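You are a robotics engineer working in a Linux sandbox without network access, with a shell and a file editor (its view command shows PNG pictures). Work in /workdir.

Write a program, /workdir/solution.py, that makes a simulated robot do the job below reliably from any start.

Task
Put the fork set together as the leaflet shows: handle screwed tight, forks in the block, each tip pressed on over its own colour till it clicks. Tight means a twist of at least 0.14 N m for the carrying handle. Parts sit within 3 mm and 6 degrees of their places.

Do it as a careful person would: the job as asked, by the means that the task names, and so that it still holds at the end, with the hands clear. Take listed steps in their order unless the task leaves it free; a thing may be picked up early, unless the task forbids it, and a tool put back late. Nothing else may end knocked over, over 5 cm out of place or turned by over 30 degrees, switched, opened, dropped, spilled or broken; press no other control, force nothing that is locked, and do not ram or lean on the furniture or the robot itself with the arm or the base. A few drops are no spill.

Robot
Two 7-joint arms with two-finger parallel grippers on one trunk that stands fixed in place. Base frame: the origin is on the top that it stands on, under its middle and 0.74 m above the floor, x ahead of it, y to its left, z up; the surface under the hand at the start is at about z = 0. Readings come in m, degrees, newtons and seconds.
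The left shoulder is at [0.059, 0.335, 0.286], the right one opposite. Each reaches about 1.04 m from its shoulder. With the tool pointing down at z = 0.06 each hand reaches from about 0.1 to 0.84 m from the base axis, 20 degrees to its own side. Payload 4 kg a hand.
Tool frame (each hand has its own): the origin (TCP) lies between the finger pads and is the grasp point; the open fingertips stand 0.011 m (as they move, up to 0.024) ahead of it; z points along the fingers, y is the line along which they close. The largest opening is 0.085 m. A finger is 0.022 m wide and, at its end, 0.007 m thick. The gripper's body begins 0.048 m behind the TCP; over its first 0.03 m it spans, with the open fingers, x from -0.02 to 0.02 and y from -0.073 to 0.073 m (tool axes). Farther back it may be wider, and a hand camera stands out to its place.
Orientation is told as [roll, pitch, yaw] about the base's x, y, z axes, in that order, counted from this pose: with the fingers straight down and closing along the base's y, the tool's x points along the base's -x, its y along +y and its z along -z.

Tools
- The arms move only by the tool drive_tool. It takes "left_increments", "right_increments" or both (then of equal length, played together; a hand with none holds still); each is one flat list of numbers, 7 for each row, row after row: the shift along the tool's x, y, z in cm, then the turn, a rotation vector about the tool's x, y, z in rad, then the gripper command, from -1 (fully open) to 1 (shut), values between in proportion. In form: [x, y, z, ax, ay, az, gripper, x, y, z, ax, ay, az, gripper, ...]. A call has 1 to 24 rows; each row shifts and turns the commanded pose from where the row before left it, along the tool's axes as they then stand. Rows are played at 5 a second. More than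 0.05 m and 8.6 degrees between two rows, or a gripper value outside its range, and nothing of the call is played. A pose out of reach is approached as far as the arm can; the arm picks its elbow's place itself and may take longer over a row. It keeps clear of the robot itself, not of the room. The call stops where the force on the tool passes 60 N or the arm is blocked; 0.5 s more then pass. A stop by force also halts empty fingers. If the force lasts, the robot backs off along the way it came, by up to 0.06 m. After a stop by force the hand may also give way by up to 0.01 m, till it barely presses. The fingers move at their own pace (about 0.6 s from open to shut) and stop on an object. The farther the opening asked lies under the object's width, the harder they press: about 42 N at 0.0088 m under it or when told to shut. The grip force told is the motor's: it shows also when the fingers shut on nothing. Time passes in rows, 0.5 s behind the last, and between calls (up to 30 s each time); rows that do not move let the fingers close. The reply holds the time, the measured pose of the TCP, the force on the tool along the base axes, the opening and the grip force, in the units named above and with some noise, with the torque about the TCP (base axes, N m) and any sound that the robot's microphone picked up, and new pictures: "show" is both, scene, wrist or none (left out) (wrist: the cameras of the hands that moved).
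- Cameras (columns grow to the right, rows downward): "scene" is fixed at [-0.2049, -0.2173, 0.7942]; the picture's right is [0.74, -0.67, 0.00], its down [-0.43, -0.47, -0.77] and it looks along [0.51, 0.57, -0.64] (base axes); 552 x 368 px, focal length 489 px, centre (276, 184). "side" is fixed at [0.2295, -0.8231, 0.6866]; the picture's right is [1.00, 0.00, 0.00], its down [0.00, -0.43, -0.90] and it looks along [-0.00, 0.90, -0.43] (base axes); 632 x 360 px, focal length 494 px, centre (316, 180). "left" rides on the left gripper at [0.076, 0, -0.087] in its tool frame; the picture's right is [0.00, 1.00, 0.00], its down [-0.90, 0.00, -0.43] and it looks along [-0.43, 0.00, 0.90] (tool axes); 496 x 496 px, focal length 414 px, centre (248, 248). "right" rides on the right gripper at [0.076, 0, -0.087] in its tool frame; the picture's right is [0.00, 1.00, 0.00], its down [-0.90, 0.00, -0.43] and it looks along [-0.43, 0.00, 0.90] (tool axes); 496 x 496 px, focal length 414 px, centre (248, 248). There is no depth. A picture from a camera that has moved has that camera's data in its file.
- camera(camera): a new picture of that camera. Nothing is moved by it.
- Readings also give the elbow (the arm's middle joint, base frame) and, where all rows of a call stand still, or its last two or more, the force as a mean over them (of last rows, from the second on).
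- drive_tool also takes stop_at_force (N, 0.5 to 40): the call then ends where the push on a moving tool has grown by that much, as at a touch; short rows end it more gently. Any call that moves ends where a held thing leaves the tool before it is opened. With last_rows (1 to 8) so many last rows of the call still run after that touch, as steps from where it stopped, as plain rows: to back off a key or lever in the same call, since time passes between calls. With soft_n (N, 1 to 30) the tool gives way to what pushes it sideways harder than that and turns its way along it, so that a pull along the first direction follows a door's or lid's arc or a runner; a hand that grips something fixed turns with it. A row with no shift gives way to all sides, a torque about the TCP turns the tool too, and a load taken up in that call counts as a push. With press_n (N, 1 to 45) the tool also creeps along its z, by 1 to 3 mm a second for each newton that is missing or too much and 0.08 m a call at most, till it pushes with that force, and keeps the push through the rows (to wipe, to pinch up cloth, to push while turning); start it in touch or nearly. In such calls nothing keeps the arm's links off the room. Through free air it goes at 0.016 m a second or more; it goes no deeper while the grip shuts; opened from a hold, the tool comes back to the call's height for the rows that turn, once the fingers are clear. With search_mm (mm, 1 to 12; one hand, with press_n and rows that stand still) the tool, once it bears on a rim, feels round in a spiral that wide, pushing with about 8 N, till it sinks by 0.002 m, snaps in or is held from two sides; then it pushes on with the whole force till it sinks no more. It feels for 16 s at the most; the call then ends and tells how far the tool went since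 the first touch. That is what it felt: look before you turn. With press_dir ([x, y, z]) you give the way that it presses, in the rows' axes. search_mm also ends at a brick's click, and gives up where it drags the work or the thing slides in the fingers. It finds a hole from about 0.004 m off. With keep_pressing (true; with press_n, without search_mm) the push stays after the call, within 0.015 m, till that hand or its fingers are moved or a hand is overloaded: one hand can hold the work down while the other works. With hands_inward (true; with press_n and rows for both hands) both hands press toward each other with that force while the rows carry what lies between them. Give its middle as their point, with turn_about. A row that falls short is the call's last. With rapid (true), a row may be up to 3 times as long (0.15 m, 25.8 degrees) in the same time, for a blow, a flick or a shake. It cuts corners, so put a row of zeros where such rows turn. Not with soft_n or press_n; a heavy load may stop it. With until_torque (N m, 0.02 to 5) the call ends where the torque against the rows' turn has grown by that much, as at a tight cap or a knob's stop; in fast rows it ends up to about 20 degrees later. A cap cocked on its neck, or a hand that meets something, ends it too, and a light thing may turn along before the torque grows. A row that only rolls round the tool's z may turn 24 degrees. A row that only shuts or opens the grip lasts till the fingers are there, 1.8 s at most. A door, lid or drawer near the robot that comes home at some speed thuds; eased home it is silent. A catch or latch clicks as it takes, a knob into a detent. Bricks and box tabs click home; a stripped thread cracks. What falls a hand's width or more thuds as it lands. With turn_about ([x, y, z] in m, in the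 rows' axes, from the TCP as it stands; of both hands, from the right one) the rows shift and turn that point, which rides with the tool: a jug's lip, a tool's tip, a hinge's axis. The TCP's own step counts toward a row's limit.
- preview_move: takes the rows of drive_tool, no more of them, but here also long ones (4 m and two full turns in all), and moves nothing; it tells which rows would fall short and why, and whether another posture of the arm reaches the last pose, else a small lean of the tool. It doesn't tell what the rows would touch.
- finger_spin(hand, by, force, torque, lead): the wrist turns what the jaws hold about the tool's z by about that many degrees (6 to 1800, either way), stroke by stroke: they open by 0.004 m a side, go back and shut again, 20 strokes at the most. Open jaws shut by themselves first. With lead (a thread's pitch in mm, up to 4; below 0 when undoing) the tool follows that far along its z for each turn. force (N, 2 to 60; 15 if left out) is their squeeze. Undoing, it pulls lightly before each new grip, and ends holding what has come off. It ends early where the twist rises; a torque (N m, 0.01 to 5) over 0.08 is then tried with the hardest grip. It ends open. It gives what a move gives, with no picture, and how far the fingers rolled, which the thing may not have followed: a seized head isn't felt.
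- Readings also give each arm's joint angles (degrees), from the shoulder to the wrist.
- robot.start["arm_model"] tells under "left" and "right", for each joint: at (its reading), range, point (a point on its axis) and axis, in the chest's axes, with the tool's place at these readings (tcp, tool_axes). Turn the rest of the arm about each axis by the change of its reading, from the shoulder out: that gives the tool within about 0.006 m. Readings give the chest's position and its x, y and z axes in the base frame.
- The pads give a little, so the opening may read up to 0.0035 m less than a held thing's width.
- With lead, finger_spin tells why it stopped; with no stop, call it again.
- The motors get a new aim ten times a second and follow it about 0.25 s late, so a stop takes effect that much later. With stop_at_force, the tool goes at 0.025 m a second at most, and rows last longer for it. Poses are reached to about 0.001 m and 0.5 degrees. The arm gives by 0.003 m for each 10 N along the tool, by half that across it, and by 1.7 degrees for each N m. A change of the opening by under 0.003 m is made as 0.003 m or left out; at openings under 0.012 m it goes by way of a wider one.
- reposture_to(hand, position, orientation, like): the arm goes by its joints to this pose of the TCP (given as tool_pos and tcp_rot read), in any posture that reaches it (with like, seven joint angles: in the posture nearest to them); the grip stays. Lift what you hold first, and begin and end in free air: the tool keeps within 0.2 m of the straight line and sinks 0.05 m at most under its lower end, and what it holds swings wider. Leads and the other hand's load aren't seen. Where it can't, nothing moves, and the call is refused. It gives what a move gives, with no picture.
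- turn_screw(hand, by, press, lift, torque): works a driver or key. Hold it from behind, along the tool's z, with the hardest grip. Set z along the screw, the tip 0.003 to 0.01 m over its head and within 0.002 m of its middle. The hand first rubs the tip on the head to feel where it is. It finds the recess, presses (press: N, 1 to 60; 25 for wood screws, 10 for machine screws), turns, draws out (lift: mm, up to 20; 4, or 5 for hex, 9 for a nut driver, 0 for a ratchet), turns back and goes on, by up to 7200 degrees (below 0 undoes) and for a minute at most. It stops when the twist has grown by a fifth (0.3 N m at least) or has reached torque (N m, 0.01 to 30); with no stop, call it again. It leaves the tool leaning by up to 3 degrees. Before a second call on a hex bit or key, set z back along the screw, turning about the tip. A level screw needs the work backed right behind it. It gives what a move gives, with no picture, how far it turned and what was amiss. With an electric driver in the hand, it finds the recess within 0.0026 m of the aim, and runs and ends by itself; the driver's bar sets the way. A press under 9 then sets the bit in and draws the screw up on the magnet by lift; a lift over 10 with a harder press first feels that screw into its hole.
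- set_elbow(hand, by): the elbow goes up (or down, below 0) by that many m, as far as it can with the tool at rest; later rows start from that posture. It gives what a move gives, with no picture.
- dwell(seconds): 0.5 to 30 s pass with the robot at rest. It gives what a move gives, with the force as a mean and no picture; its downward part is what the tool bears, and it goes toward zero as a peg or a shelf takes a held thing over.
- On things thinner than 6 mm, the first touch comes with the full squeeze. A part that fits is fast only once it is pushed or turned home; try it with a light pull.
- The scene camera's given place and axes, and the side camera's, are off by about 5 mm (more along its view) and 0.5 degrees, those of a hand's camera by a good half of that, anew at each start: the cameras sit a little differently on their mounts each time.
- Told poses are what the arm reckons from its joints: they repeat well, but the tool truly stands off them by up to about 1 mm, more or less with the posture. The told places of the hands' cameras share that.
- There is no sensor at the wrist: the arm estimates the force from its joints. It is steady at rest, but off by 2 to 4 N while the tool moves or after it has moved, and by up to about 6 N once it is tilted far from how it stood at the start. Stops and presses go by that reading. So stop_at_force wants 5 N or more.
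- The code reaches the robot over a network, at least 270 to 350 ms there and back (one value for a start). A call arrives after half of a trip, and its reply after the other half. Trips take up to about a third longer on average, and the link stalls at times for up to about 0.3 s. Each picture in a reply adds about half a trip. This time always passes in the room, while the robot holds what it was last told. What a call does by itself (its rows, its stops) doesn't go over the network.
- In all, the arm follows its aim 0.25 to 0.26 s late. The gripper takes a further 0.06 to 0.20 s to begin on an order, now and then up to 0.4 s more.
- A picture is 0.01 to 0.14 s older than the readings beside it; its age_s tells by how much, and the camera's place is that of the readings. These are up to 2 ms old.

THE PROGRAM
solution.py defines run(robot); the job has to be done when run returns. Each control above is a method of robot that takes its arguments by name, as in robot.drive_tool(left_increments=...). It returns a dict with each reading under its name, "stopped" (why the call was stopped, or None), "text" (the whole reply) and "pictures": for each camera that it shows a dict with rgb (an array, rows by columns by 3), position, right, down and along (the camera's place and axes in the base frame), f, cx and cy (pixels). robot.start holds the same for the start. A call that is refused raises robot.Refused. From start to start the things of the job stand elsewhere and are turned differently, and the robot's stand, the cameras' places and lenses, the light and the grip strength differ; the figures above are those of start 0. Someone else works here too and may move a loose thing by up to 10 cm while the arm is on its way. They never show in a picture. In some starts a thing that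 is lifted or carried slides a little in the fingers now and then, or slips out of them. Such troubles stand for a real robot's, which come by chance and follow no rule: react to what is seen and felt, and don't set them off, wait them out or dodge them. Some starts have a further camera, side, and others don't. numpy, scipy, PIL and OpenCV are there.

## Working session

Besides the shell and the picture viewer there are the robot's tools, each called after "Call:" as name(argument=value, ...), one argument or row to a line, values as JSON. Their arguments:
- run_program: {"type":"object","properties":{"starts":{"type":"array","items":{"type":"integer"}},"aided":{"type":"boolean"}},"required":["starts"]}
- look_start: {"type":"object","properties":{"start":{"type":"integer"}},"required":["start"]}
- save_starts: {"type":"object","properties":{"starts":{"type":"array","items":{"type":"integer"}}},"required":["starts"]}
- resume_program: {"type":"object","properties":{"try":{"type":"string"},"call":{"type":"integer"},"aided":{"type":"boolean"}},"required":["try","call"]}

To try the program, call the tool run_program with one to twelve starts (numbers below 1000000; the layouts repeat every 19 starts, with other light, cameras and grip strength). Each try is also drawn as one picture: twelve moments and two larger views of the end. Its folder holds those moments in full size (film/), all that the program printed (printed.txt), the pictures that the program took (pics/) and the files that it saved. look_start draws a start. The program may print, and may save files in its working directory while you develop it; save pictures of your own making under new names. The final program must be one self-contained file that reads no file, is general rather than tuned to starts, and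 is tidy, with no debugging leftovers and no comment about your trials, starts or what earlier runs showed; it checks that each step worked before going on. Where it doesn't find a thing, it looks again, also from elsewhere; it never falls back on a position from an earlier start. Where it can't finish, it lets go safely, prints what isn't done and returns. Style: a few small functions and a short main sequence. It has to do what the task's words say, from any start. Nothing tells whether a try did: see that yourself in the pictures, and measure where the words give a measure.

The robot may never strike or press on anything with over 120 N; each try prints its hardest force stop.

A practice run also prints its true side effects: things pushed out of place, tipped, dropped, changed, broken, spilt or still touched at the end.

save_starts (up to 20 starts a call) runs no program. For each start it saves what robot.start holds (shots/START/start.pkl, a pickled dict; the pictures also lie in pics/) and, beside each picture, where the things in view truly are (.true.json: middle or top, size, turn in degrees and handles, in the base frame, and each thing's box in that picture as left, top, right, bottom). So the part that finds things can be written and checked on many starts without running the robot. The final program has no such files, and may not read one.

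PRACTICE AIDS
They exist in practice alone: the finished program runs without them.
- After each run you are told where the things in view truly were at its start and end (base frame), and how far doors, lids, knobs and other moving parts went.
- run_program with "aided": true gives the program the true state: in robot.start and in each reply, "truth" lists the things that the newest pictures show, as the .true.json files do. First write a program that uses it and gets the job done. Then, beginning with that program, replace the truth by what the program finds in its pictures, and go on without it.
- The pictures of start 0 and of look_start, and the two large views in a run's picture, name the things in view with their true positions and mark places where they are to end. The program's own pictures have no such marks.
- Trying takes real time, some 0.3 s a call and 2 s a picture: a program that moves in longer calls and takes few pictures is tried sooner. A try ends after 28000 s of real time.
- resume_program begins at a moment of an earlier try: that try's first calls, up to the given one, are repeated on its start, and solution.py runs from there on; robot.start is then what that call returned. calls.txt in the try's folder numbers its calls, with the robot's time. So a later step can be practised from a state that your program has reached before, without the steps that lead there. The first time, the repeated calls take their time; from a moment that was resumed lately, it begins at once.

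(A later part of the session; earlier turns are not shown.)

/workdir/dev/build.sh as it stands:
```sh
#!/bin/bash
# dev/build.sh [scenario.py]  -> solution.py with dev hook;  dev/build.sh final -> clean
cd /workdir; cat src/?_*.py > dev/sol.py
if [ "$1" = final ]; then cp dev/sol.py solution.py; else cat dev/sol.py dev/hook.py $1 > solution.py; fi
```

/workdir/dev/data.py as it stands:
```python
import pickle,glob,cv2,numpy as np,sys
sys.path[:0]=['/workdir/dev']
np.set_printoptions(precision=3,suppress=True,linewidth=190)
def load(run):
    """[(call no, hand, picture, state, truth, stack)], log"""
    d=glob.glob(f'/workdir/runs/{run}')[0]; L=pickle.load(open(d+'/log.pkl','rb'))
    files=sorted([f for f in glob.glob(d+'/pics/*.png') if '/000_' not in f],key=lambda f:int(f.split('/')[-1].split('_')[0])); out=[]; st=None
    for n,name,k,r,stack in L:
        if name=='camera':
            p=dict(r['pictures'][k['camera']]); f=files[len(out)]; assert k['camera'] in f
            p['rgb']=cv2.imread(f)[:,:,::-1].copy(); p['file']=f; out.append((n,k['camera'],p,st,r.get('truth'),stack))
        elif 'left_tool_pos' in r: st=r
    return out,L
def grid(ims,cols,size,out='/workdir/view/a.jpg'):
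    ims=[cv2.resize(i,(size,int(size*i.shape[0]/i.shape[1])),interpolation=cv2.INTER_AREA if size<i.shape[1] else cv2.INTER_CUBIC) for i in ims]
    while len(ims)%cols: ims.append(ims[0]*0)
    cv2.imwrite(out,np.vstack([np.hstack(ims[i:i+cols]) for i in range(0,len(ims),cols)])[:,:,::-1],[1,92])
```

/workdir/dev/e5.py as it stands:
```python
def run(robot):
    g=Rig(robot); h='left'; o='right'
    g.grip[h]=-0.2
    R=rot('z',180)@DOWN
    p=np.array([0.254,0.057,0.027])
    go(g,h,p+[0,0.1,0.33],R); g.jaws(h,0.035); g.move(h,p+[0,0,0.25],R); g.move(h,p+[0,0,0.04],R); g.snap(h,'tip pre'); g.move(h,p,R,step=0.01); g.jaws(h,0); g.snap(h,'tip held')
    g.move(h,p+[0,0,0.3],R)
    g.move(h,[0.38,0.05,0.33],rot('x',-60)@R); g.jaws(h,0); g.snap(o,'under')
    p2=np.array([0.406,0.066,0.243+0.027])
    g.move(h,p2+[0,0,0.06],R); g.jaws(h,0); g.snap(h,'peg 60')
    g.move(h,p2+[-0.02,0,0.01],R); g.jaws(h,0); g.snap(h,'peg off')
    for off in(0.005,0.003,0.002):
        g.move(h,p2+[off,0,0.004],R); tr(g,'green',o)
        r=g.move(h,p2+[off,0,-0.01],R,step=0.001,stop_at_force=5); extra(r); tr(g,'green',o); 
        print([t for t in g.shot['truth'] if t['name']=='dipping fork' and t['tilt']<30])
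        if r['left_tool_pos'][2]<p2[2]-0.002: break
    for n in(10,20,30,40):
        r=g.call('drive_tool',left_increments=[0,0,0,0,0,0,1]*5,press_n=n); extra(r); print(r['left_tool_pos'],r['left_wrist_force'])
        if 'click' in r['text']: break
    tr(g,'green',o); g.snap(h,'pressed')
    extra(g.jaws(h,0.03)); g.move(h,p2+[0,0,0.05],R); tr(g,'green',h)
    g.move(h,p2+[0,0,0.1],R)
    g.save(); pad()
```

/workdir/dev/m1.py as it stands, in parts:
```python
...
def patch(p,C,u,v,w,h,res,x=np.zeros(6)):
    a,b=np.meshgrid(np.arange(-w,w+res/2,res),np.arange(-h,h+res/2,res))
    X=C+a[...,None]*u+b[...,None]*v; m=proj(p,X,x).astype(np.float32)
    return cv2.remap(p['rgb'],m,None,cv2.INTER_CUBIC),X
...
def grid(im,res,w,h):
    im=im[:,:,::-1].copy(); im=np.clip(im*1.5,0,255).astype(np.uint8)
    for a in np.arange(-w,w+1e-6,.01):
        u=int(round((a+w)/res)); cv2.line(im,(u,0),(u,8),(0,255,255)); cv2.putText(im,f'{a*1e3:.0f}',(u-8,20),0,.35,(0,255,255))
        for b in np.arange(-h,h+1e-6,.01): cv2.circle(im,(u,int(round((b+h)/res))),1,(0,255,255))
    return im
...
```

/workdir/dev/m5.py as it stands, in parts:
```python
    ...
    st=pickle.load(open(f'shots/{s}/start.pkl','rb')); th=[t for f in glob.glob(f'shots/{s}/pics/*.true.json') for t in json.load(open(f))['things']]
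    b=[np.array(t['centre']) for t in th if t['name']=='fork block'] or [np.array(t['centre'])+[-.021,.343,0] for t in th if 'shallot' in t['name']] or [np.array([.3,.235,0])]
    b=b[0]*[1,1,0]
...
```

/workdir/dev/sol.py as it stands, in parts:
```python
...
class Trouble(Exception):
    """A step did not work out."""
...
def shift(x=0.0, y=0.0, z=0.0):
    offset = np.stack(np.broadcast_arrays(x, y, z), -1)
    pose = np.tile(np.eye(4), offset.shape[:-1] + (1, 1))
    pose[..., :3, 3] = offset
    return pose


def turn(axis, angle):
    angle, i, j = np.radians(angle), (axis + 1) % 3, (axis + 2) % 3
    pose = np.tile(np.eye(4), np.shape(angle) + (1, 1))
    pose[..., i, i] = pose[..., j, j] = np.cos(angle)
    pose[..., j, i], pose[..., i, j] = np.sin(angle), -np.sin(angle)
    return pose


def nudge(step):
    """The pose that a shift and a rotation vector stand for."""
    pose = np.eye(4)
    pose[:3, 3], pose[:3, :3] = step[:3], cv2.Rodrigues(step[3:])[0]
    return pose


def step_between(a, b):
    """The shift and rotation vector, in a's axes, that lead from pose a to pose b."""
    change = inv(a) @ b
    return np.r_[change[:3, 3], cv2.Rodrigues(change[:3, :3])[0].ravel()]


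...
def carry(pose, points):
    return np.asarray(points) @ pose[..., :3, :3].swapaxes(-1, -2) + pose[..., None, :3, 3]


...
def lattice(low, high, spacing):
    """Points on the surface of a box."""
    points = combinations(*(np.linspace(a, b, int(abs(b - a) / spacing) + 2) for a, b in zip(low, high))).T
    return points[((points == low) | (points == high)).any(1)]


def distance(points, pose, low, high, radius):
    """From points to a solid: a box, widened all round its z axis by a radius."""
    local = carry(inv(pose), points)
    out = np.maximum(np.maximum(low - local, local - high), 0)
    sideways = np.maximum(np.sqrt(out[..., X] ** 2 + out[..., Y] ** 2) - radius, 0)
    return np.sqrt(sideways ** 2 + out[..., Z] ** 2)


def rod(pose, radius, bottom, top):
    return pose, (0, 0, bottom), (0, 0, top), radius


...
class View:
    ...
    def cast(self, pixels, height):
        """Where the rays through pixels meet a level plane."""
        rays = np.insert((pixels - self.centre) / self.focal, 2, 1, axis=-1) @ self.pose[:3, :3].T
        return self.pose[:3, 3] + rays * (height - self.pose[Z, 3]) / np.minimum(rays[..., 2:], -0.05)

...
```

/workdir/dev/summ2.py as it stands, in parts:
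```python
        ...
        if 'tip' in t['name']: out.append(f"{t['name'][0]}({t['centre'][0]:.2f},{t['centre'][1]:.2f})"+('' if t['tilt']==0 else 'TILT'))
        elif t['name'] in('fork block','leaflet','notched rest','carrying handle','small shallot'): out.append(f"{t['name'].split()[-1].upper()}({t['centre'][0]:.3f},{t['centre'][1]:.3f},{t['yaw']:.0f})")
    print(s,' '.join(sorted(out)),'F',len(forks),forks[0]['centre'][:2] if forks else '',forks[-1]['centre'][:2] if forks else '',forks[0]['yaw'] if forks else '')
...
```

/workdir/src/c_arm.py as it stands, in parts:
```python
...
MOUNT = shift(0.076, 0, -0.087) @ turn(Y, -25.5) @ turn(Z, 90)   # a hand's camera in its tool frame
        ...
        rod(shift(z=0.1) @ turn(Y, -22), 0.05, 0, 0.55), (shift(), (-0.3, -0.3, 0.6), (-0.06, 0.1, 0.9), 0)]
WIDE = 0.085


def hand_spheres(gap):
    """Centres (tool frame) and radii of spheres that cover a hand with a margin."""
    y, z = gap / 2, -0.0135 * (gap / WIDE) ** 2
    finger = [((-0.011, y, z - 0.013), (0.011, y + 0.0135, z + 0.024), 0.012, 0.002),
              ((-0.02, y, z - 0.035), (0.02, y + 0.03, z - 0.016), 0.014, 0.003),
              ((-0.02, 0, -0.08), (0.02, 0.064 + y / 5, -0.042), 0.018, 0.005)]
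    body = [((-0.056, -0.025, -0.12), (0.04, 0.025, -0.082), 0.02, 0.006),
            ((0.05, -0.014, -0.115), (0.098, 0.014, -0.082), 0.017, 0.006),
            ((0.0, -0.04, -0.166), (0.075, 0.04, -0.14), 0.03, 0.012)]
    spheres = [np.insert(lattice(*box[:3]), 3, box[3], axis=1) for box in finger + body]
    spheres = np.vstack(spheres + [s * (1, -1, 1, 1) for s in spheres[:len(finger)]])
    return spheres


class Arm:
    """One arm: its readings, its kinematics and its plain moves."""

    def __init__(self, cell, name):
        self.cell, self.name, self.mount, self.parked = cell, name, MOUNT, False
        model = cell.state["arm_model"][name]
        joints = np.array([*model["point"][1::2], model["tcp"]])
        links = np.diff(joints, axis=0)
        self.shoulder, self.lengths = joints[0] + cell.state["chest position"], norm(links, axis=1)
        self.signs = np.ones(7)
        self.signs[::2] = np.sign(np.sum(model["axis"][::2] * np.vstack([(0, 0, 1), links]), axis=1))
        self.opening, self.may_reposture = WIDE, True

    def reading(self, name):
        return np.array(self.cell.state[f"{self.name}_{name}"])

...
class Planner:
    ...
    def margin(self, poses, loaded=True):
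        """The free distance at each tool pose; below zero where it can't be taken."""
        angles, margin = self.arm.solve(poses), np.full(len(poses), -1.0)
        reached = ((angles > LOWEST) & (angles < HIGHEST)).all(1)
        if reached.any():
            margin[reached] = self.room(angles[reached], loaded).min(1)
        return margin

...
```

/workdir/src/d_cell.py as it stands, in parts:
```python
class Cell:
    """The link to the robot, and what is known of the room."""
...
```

View /workdir/view/a.jpg

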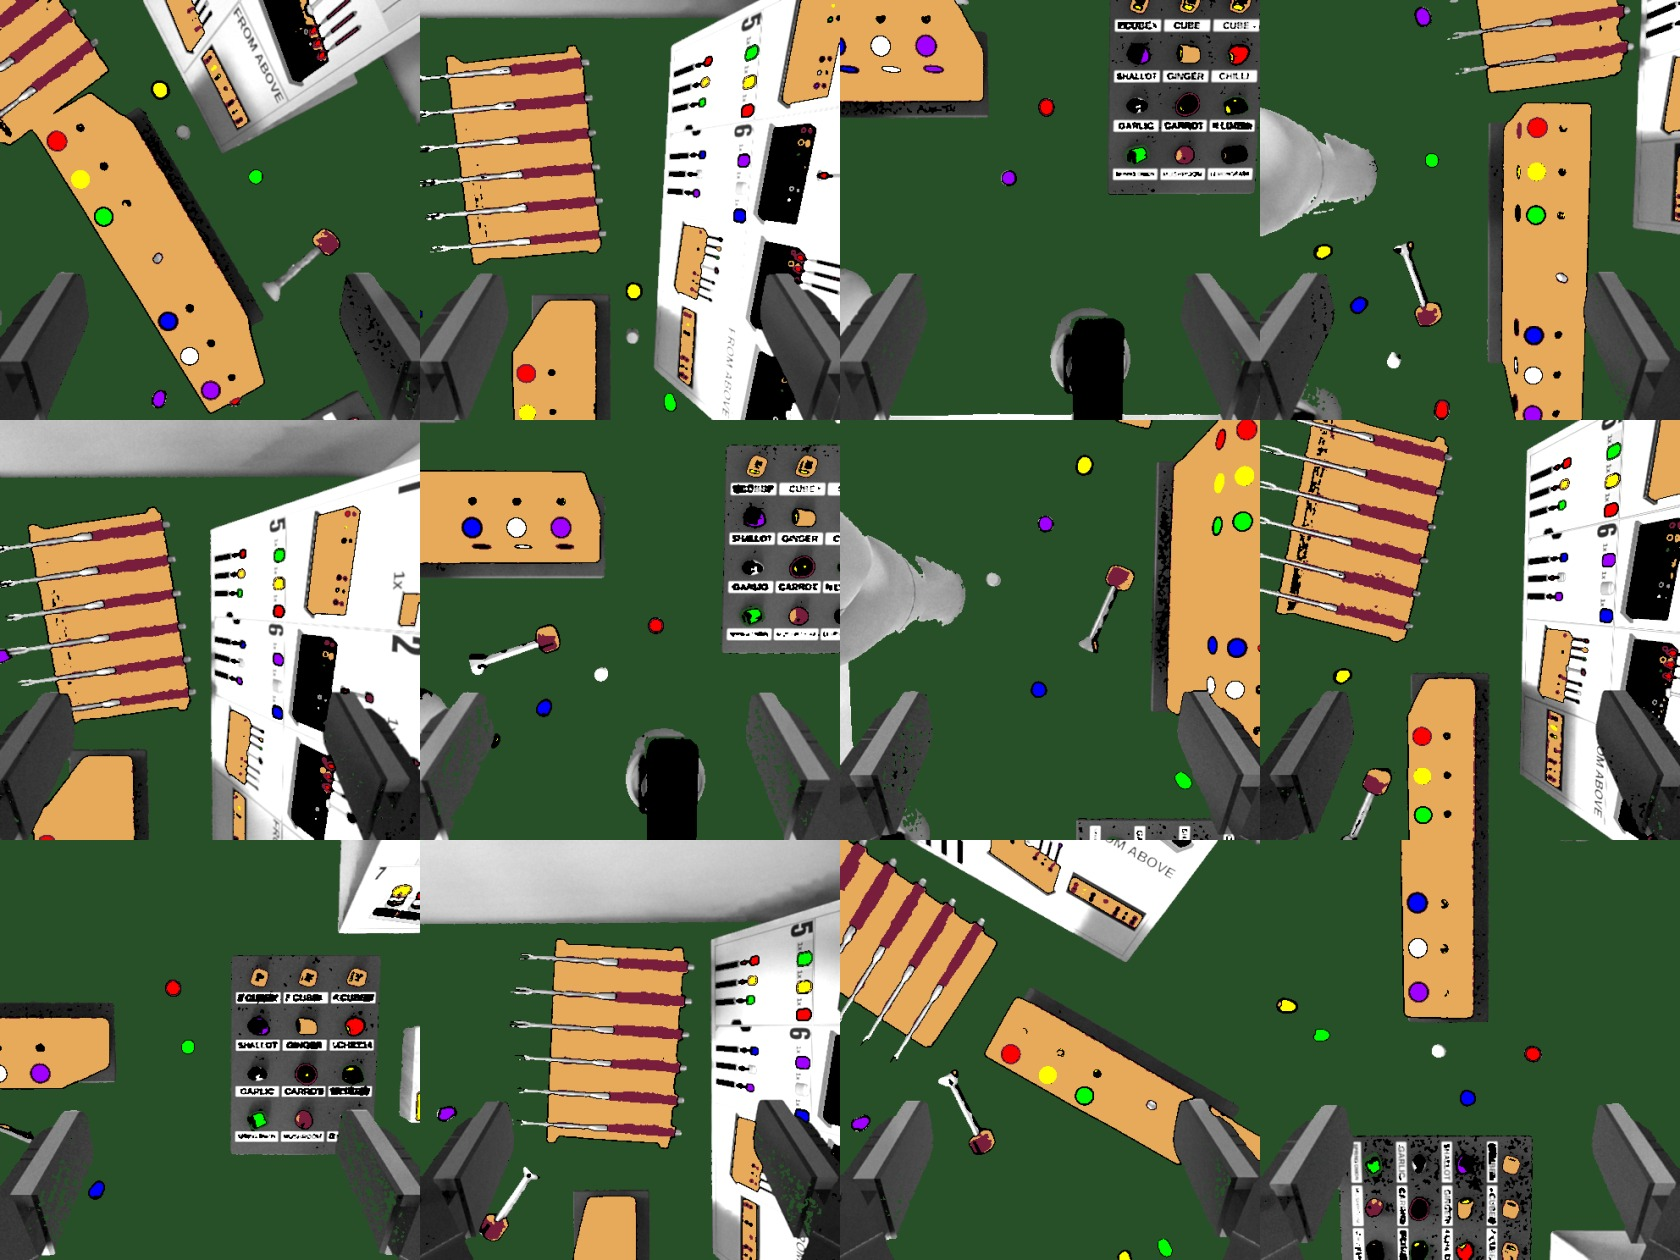

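```bash
cd /workdir; (cat dev/base0.py; sed -n '1,8p;14,17p;39,44p' dev/m1.py; cat <<'E'
P={t:r['pictures'][c] for t,c,r,_ in L}
ex,ey,ez=np.eye(3)
for t,c,r,st in L:
    if 'gripper' in t: print(t,st['left_tool_pos'],st['left_tcp_rot'],st['left_finger_gap'],r['pictures'][c]['position'])
o=[grid(np.clip(patch(P[t],np.array([.42,.1,.33]),ex,-ez,.08,.06,.00022)[0]*1.5,0,255).astype(np.uint8),.00022,.08,.06) for t in('gripper side','gripper front 30')]
cv2.imwrite('view/b.jpg',np.hstack(o))
E
) > /tmp/t4.py; python /tmp/t4.py
```

```text
Traceback (most recent call last):
  File "/tmp/t4.py", line 58, in <module>
    X0=np.array([[0.35-0.021,0.285+y,0.15] for y in ys]+[[0.35,0.285+y,0.15] for y in ys])
                                                    ^^
NameError: name 'ys' is not defined
```

View /workdir/view/b.jpg

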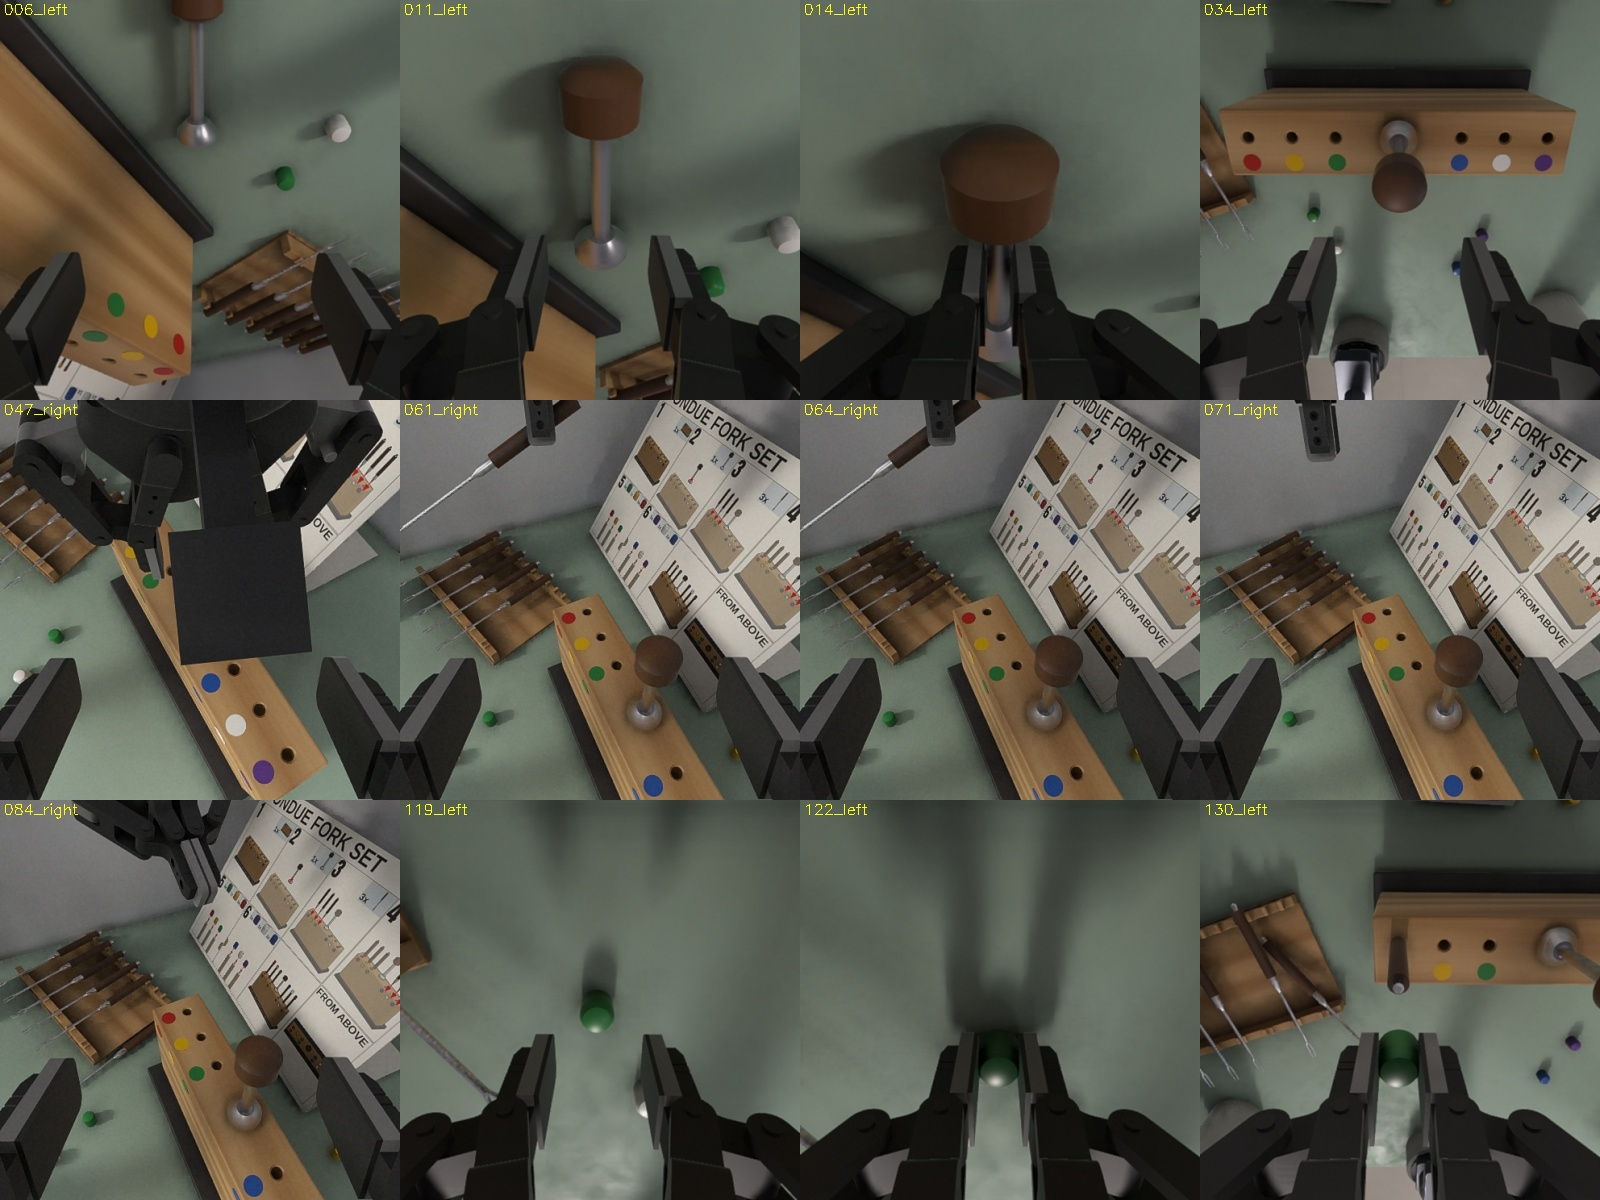

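```bash
cd /workdir; cat > src/b_see.py <<'E'


# ---------------------------------------------------------------- the things of the job

@dataclass(eq=False)
class Part:
    """A round part, made of pieces (colour, radius, bottom, top) along its z axis."""
    name: str
    pieces: list
    width: float        # where it is gripped
    rests: tuple        # heights of its axis when it lies
    pose: np.ndarray = None

    @property
    def middle(self):
        return carry(self.pose, [(0, 0, np.mean(self.pieces[0][2:]))])[0]

    def at(self, pose):
        return replace(self, pose=pose)

    def solids(self):
        return [rod(self.pose, *piece[1:]) for piece in self.pieces]

    def spheres(self):
        spheres = np.array([(0, 0, z, r) for _, r, *ends in self.pieces for z in np.linspace(*ends, 8)])
        return np.column_stack([carry(self.pose, spheres[:, :3]), spheres[:, 3]])

    def hulls(self):
        ring = turn(Z, np.arange(0, 360, 15))
        return [(colour, carry(ring, [(r, 0, z) for z in ends]).reshape(-1, 3)) for colour, r, *ends in self.pieces]


HANDLE = Part("handle", [("metal", 0.005, 0.014, 0.086), ("wood", 0.016, 0.086, 0.106), ("metal", 0.016, 0, 0.005)],
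              0.010, (0.016,))
FORK = Part("fork", [("walnut", 0.0068, 0, 0.085), ("grey", 0.004, -0.018, 0), ("grey", 0.0032, 0.085, 0.093),
                     ("grey", 0.0018, -0.128, -0.018)], 0.0135, (0.03,))
TIPS = {colour: Part(colour + " tip", [(colour, 0.0085, 0, 0.016)], 0.017, (0.0085,))
        for colour in ("red", "yellow", "green", "blue", "white", "purple")}

# The block's frame lies at the foot of its stud, with y along the row of holes.
BLOCK_HEIGHT = 0.15
HOLES = np.array([0.131, 0.093, 0.055, -0.055, -0.093, -0.131])
DOTS = shift(-0.022, HOLES)[:, :3, 3]
BLOCK = [((-0.034, -0.15, -0.15), (0.022, 0.15, 0)), ((-0.058, -0.16, -0.15), (0.046, 0.16, -0.138))]
LEAFLET_WIDTH, LEAFLET_LENGTH, LEAFLET_LEAN = 0.42, 0.306, 30


# ---------------------------------------------------------------- pictures

# Ranges of hue and of saturation, in logarithms of red and blue over green.
COLOURS = {"red": (-25, 15, 0.65, 9), "yellow": (-100, -66, 0.75, 9), "green": (-165, -120, 0.5, 9),
           "blue": (110, 155, 0.38, 9), "purple": (40, 85, 0.35, 9), "grey": (-181, 181, 0, 0.09),
           "table": (-175, -112, 0.085, 0.36), "wood": (-75, -15, 0.19, 0.8), "walnut": (-47, -15, 0.17, 0.65)}


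class View:
    """A picture from a hand's camera, sorted into colours."""

    def __init__(self, picture, arm):
        self.arm, self.tool, self.focal = arm, arm.pose, picture["f"]
        self.centre = np.array([picture["cx"], picture["cy"]]) - 0.5
        smooth = cv2.GaussianBlur(picture["rgb"].astype(np.float32), (0, 0), 1.0) + 2
        self.light, tint = smooth[..., 1], np.log(smooth[..., ::2] / smooth[..., 1:2])
        table = (np.abs(tint - arm.table_tint) < (0.075, 0.11)).all(2)
        if table.mean() > 0.2:   # the table's colour gives the white balance
            arm.table_tint = np.median(tint[table], axis=0)
        red, blue = np.moveaxis(tint - arm.table_tint - (0.135, 0.088), -1, 0)
        hue, strength = np.degrees(np.arctan2(blue, red)), np.hypot(red, blue)
        self.masks = {name: (a < hue) & (hue < b) & (c <= strength) & (strength < d)
                      for name, (a, b, c, d) in COLOURS.items()}
        self.masks["open"] = self.beside_fingers(arm.reading("finger_gap"))
        self.masks["white"] = self.masks["grey"] & (self.light > 40)
        self.masks["metal"] = ~self.masks["table"] & self.masks["open"]
        self.depths = {}

    @property
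    def pose(self):
        return self.tool @ self.arm.mount

    def beside_fingers(self, gap):
        mask = np.ones(self.light.shape, np.uint8)
        for (low, high, *_), side in product(finger_boxes(gap), (1, -1)):
            corners = self.project(carry(self.tool, lattice(low, high, 1) * (1, side, 1)))
            cv2.fillConvexPoly(mask, cv2.convexHull(np.clip(corners, -9999, 9999).astype(np.int32)), 0)
        return mask > 0

    def project(self, points):
        local = carry(inv(self.pose), points)
        return local[..., :2] / np.maximum(local[..., 2:], 1e-3) * self.focal + self.centre

    def cast(self, pixels, height):
        """Where the rays through pixels meet a level plane."""
        rays = np.insert((pixels - self.centre) / self.focal, 2, 1, axis=-1) @ self.pose[:3, :3].T
        return self.pose[:3, 3] + rays * (height - self.pose[Z, 3]) / np.minimum(rays[..., 2:], -0.05)

    def scale(self, points):
        """Pixels to the metre at some points."""
        return self.focal / np.maximum(carry(inv(self.pose), points)[..., Z], 1e-3)

    def shows(self, colour, points):
        column, row = np.moveaxis(np.clip(self.project(points) + 1.5, 0, len(self.light) + 1).astype(int), -1, 0)
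        return np.pad(self.masks[colour], 1)[row, column]

    def depth(self, colour):
        """How many pixels deep each pixel lies in a colour; below zero outside it."""
        if colour not in self.depths:
            mask = self.masks[colour].astype(np.uint8)
            inner, outer = (cv2.distanceTransform(m, cv2.DIST_L2, 5).clip(0.5, 500) for m in (mask, 1 - mask))
            self.depths[colour] = cv2.GaussianBlur(inner - outer, (0, 0), 0.7)
        return self.depths[colour]

    def off_edge(self, colour, points):
        return ndimage.map_coordinates(self.depth(colour), self.project(points).T[::-1], order=1, mode="nearest")

    def rim(self, points, count=60):
        """Evenly spaced points round the outline of a convex body."""
        hull = cv2.convexHull(self.project(points).astype(np.float32), returnPoints=False).ravel()
        loop = points[np.r_[hull, hull[0]]]
        run = np.r_[0, np.cumsum(norm(np.diff(self.project(loop), axis=0), axis=1))]
        return np.stack([np.interp(np.linspace(0, run[-1], count, False), run, side) for side in loop.T], 1)

    def blobs(self, colour, ground, height, sizes):
        """The middles (pixels) of roundish patches of a colour and a size that lie on a ground."""
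        _, labels, boxes, middles = cv2.connectedComponentsWithStats((self.depth(colour) > 0).astype(np.uint8))
        widths = 2 * np.sqrt(boxes[:, 4] / np.pi)
        size = widths / self.scale(self.cast(middles, height))
        for label in np.flatnonzero((sizes[0] < size) & (size < sizes[1])):
            ring = self.cast(middles[label] + turn(Z, range(0, 360, 15))[:, :2, X] * (0.65 * widths[label] + 2), height)
            if (self.depth(colour)[labels == label].max() > 0.3 * widths[label] and self.shows("open", ring).all()
                    and self.shows(ground, ring).mean() > 0.45):
                yield middles[label]


def fit(views, part, slack, scales=(5, 2, 1)):
    """Moves a part, by about the slack in each of its six ways, onto its outline in the pictures.

    Gives the part and the share of its first piece's outline that then lies on an edge.
    """
    slack, step = np.array(slack), np.zeros(6)
    for scale in scales:
        pose, rims = part.pose @ nudge(step * slack), []
        for (colour, hull), view in product(part.hulls()[:3], views):
            rim = view.rim(carry(pose, hull), 60 if len(rims) < len(views) else 30)
            rims.append((view, colour, carry(inv(pose), rim[view.shows("open", rim)])))

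        def misses(step):
            moved = part.pose @ nudge(step * slack)
            return [view.off_edge(colour, carry(moved, rim)) for view, colour, rim in rims]

        step = least_squares(lambda s: np.concatenate([*misses(s - 1), s - 1]), step + 1, loss="cauchy",
                             f_scale=scale, diff_step=1e-2, max_nfev=15).x - 1
    on_edge = np.abs(np.concatenate(misses(step)[:len(views)])) < 1.7
    return part.at(part.pose @ nudge(step * slack)), on_edge.sum() / max(len(on_edge), 20)


def likeness(view, part, poses):
    """How well the colours on and beside a long part agree with a picture, for many poses (up to 1)."""
    agreement = []
    for colour, radius, bottom, top in part.pieces:
        axis = carry(poses, np.outer(np.linspace(bottom, top, 9)[1:-1], (0, 0, 1)))
        side = np.cross(poses[:, None, :3, Z], axis - view.pose[:3, 3])
        side *= (radius + 0.004) / norm(side, axis=-1, keepdims=True)
        beside = view.shows(colour, np.stack([axis + side, axis - side])).mean(0)
        agreement.append((view.shows(colour, axis) * (1 - beside)).mean(1))
    return (np.mean(agreement, axis=0) + np.min(agreement[:2], axis=0)) / 2


def spot_long(view, part):
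    """The parts of this long kind that lie in a picture."""
    colour, radius, bottom, top = part.pieces[0]
    depth, height, found = view.depth(colour), part.rests[0], []
    ridge = np.argwhere((depth > 1) & (depth > ndimage.maximum_filter(depth, 5) - 0.7))
    seeds = view.cast(ridge[:, ::-1], height)
    seeds = seeds[np.abs(depth[tuple(ridge.T)] / view.scale(seeds) / radius - 0.9) < 0.55]
    seeds = seeds[np.unique(np.round(seeds / 0.004), axis=0, return_index=True)[1]]
    lying = turn(Z, np.arange(0, 360, 3)) @ turn(Y, 90) @ shift(z=-(bottom + top) / 2)
    poses = (shift(*seeds.T)[:, None] @ lying).reshape(-1, 4, 4)
    for colour, _, bottom, top in part.pieces[1::-1]:
        poses = poses[view.shows(colour, carry(poses, [(0, 0, top - 0.009)]))[:, 0]]
    scores = likeness(view, part, poses)
    while len(scores) and scores.max() > 0.6:
        found.append(part.at(poses[scores.argmax()]))
        scores[distance(carry(poses, [(0, 0, 0.02), (0, 0, 0.07)]), *found[-1].solids()[0]).max(1) < 0.012] = 0
    return found


def spot(view, part):
    if len(part.pieces) > 1:
        return spot_long(view, part)
    blobs = view.blobs(part.pieces[0][0], "table", 0.009, (0.012, 0.028))
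    return [part.at(shift(*view.cast(middle, 0.009)[:2])) for middle in blobs]


def find(views, part):
    """The loose parts of one kind in some pictures, the surest first."""
    sightings = [seen for view in views for seen in spot(view, part)]
    found = []
    while sightings:
        ends = np.array([carry(seen.pose, [(0, 0, z) for z in part.pieces[0][2:]]).ravel() for seen in sightings])
        apart = norm(ends[:, None] - ends, axis=2)
        best = np.minimum(apart, 0.02).sum(1).argmin()
        witnesses = [view for view in views if view.shows("open", sightings[best].middle[None])[0]]
        seen, share = fit(witnesses, sightings[best], (0.005, 0.005, 0.005, 0.05, 0.05, 0), (3, 1.5))
        found.append((share * np.sum(apart[best] < 0.02), seen))
        sightings = [other for other, gap in zip(sightings, apart[best]) if gap > 0.02]
    return [seen for weight, seen in sorted(found, key=lambda pair: -pair[0]) if weight > 0.3]


def see_dots(views):
    """Each sighting of a coloured dot on the block's top: its picture, colour and pixel."""
    return [(view, colour, middle) for view, colour in product(views, TIPS)
            for middle in view.blobs(colour, "wood", BLOCK_HEIGHT, (0.0125, 0.019))]


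def find_block(views):
    """The block's rough pose and the colours of its dots from left to right, or None."""
    dots, places = see_dots(views), {}
    for colour in TIPS:
        seen = np.array([view.cast(pixel, BLOCK_HEIGHT) for view, name, pixel in dots if name == colour])
        if not len(seen):
            return None
        places[colour] = seen[norm(seen[:, None] - seen, axis=2).sum(1).argmin()]
    colours = sorted(places, key=lambda colour: -places[colour][Y])
    places = np.array([places[colour] for colour in colours])
    x, y, _ = HOLES @ places
    pose = shift(*places.mean(0)) @ turn(Z, np.degrees(np.arctan2(-x, y))) @ shift(-DOTS[0, X])
    return (pose, colours) if np.abs(carry(pose, DOTS) - places).max() < 0.012 else None


def calibrate(views, block, colours):
    """The block's pose and the camera's mount that together explain the dots in one hand's pictures."""
    dots = see_dots(views)
    tools, pixels = np.array([dot[0].tool for dot in dots]), np.array([dot[2] for dot in dots])
    points = np.array([[DOTS[colours.index(dot[1])]] for dot in dots])
    slack = np.array([0.02, 0.02, 0.001, 0, 0, 0.1, 0.002, 0.002, 0.004, 0.005, 0.005, 0.005])

    def poses(step):
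        return block @ nudge((step * slack)[:6]), MOUNT @ nudge((step * slack)[6:])

    def misses(step):
        pose, mount = poses(step)
        local = carry(inv(tools @ mount) @ pose, points)[:, 0]
        return np.r_[(local[:, :2] / local[:, 2:] * views[0].focal + views[0].centre - pixels).ravel(), 0.5 * step]

    result = least_squares(misses, np.zeros(12), loss="soft_l1")
    result = least_squares(misses, result.x, loss="cauchy")
    if len(dots) < 12 or np.median(np.abs(result.fun)) > 1:
        raise Trouble("the block's dots are not seen well")
    return poses(result.x)


class Floor:
    """A map of where bare table has been seen."""
    GRAIN, CORNER = 0.003, np.array([-0.1, -0.9])

    def __init__(self):
        self.points = np.insert(np.stack(np.indices((400, 700)), -1) * self.GRAIN + self.CORNER, 2, 0, axis=-1)
        self.bare = np.zeros(self.points.shape[:2], bool)

    def add(self, view):
        self.bare |= ndimage.binary_opening(view.shows("table", self.points) & view.shows("open", self.points),
                                            np.ones((4, 4)))

    def is_bare(self, points):
        cells = np.moveaxis((points[..., :2] - self.CORNER) / self.GRAIN, -1, 0)
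        return ndimage.map_coordinates(self.bare, cells, order=0)

    def leaflets(self):
        """The poses of the middles of the leaflets' front edges, from their footprints."""
        rows, columns = (np.indices((161, 161)) - 80) * self.GRAIN
        yaws, scores, found = np.arange(-15, 16), [], []
        for cos, sin in turn(Z, yaws)[:, :2, X]:
            x, y = rows * cos + columns * sin, np.abs(columns * cos - rows * sin)
            outside = np.where(x < 0.15, np.maximum(-x, y - LEAFLET_WIDTH / 2), 1)
            kernel = np.where(outside < 0, -1.0, outside < 0.01)
            scores.append(cv2.filter2D(self.bare.astype(np.float32), -1, kernel) / np.sum(kernel > 0))
        scores = np.array(scores) * (self.points[..., X] < self.points[self.bare][:, X].max() - 0.1)
        while scores.max() > 0.35:
            yaw, row, column = np.unravel_index(scores.argmax(), scores.shape)
            found.append(shift(*self.points[row, column]) @ turn(Z, yaws[yaw]))
            scores[..., max(column - 150, 0):column + 150] = 0
        return found
E
python - <<'E'
s=open('/workdir/src/c_arm.py').read()
a=s.index('def hand_spheres'); b=s.index('class Arm')
s=s[:a]+'''HAND = [((-0.056, -0.025, -0.12), (0.04, 0.025, -0.082), 0.02, 0.005),
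        ((0.05, -0.014, -0.115), (0.098, 0.014, -0.082), 0.017, 0.005),
        ((0.0, -0.04, -0.166), (0.075, 0.04, -0.14), 0.03, 0.012)]


def finger_boxes(gap):
    """Boxes round one finger (tool frame), each with the spacing and radius of spheres to cover it."""
    y, z = gap / 2, -0.0135 * (gap / WIDE) ** 2
    return [((-0.011, y, z - 0.013), (0.011, y + 0.007, z + 0.024), 0.013, 0.0015),
            ((-0.008, y + 0.013, z - 0.013), (0.008, y + 0.0135, z + 0.018), 0.017, 0.0015),
            ((-0.02, y, z - 0.035), (0.02, y + 0.03, z - 0.016), 0.02, 0.004),
            ((-0.02, 0, -0.08), (0.02, 0.064 + y / 5, -0.045), 0.018, 0.004)]


def hand_spheres(gap):
    """Spheres (x, y, z, radius) that cover a hand with a margin."""
    finger, body = (np.vstack([np.insert(lattice(*box[:3]), 3, box[3], axis=1) for box in boxes])
                    for boxes in (finger_boxes(gap), HAND))
    return np.vstack([finger, finger * (1, -1, 1, 1), body])


'''+s[b:]
s=s.replace("WIDE = 0.085\n\n\nHAND","WIDE = 0.085\nHAND")
s=s.replace("self.opening, self.may_reposture = WIDE, True\n","self.opening, self.may_reposture, self.table_tint, self.block = WIDE, True, (-0.12, -0.12), None\n")
open('/workdir/src/c_arm.py','w').write(s)
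E
dev/build.sh
cat >> dev/data.py <<'E'
def views(run,S):
    D,L=load(run)
    class R: start=L[0][3]
    c=S.Cell(R); V=[]
    for n,h,p,st,tr,stack in D:
        c.state=st; v=S.View(p,c.arms[h=='right']); v.rgb=p['rgb']; v.truth=tr; v.stack=stack; v.n=n; v.file=p['file']; V.append(v)
    return c,V,L
def truths(V):
    return list({(t['name'],tuple(t['centre'])):t for v in V for t in v.truth or []}.values())
E
cat > /tmp/t5.py <<'E'
import sys,time; sys.path[:0]=['/workdir/dev']
from data import *; import sol as S
for run in sys.argv[1:]:
    c,V,L=views(run,S); T=truths(V); t0=time.time()
    b=S.find_block(V); print(run,b[0][:3,3],b[1])
    pose,mount=S.calibrate([v for v in V if v.arm is c.arms[0]],*b); c.arms[0].mount=mount
    print(' block',pose[:3,3]*1e3,[t['centre'] for t in T if t['name']=='fork block'],'mount',S.step_between(S.MOUNT,mount)*1e3,round(time.time()-t0,1))
    f=S.Floor(); [f.add(v) for v in V]
    print(' leaflets',[(l[:2,3]+l[:2,0]*.0965,round(np.degrees(np.arctan2(l[1,0],l[0,0])))) for l in f.leaflets()],[(t['centre'],t['yaw']) for t in T if 'leaflet' in t['name']],round(time.time()-t0,1))
    for part,name,z in [(S.HANDLE,'carrying handle',.055),(S.FORK,'dipping fork',-.0175)]+[(p,k+' fork tip',.009) for k,p in S.TIPS.items()]:
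        F=S.find(V,part); tt=np.array([t['centre'] for t in T if t['name']==name]); e=[(S.carry(p.pose,[(0,0,z)])-tt) for p in F]
        print('  ',name,len(F),*[(x[np.linalg.norm(x,axis=1).argmin()]*1e3).round(1) for x in e],round(time.time()-t0,1),end=';')
    print()
E
python /tmp/t5.py 009_start2 009_start7 009_start9 009_start18
```

```text
009_start2 [0.356 0.282 0.15 ] ['red', 'yellow', 'green', 'blue', 'white', 'purple']
 block [355.088 284.781 150.207] [[0.35, 0.285, 0.081]] mount [-0.761 -1.577  3.15   3.893 -1.761  2.918] 0.3
 leaflets [(array([0.566, 0.544]), -3), (array([ 0.591, -0.369]), 0)] [([0.566, 0.546, 0.133], -93.0), ([0.585, -0.37, 0.133], -90.0)] 1.0
   carrying handle 1 [ 0.5 -0.7  1.4] 1.1;   dipping fork 6 [ 0.3 -0.4  0.2] [ 0.4 -0.3  0.8] [ 0.3 -0.2  2.3] [-0.2 -0.9  1.7] [-0.2 -0.4  0.8] [ 0.6 -0.3  1.8] 1.4;   red fork tip 1 [-0.3 -0.7 -3. ] 1.4;   yellow fork tip 1 [ 0.3 -0.9 -2.1] 1.5;   green fork tip 1 [ 0.2 -0.1 -0.2] 1.5;   blue fork tip 1 [-0.1 -0.2 -2.5] 1.5;   white fork tip 2 [ 0.6 -0.2  4.4] [-126.5   37.8  -23.7] 1.6;   purple fork tip 1 [-0.8 -0.  -2.9] 1.6;
009_start7 [0.408 0.333 0.15 ] ['red', 'yellow', 'green', 'blue', 'white', 'purple']
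 block [405.196 334.919 149.984] [[0.4, 0.335, 0.081]] mount [-2.441 -1.673 -0.474 -1.841 -2.361  1.135] 0.2
 leaflets [(array([0.591, 0.561]), 0), (array([ 0.635, -0.32 ]), -1)] [([0.592, 0.564, 0.133], -91.0), ([0.635, -0.32, 0.133], -90.0)] 0.7
   carrying handle 1 [0.9 0.1 0.8] 0.8;   dipping fork 6 [0.7 0.1 2.6] [ 0.4 -0.1  2.2] [-0.2  0.3  2.7] [0.6 0.1 0.3] [0.4 0.3 0.2] [ 0.7 -0.8  3.4] 1.1;   red fork tip 1 [ 0.3 -0.7 -2. ] 1.1;   yellow fork tip 1 [-0.1  0.  -2.4] 1.2;   green fork tip 1 [ 0.1 -0.1 -1.4] 1.2;   blue fork tip 1 [ 0.  -0.7 -2.3] 1.2;   white fork tip 1 [ 0.1 -0.8 -1. ] 1.3;   purple fork tip 1 [-0.6  0.8 -4. ] 1.3;
009_start9 [ 0.407 -0.067  0.15 ] ['red', 'yellow', 'green', 'blue', 'white', 'purple']Traceback (most recent call last):
  File "/tmp/t5.py", line 6, in <module>
    pose,mount=S.calibrate([v for v in V if v.arm is c.arms[0]],*b); c.arms[0].mount=mount
               ~~~~~~~~~~~^^^^^^^^^^^^^^^^^^^^^^^^^^^^^^^^^^^^^^^^^
  File "/workdir/dev/sol.py", line 334, in calibrate
    raise Trouble("the block's dots are not seen well")
sol.Trouble: the block's dots are not seen well
```

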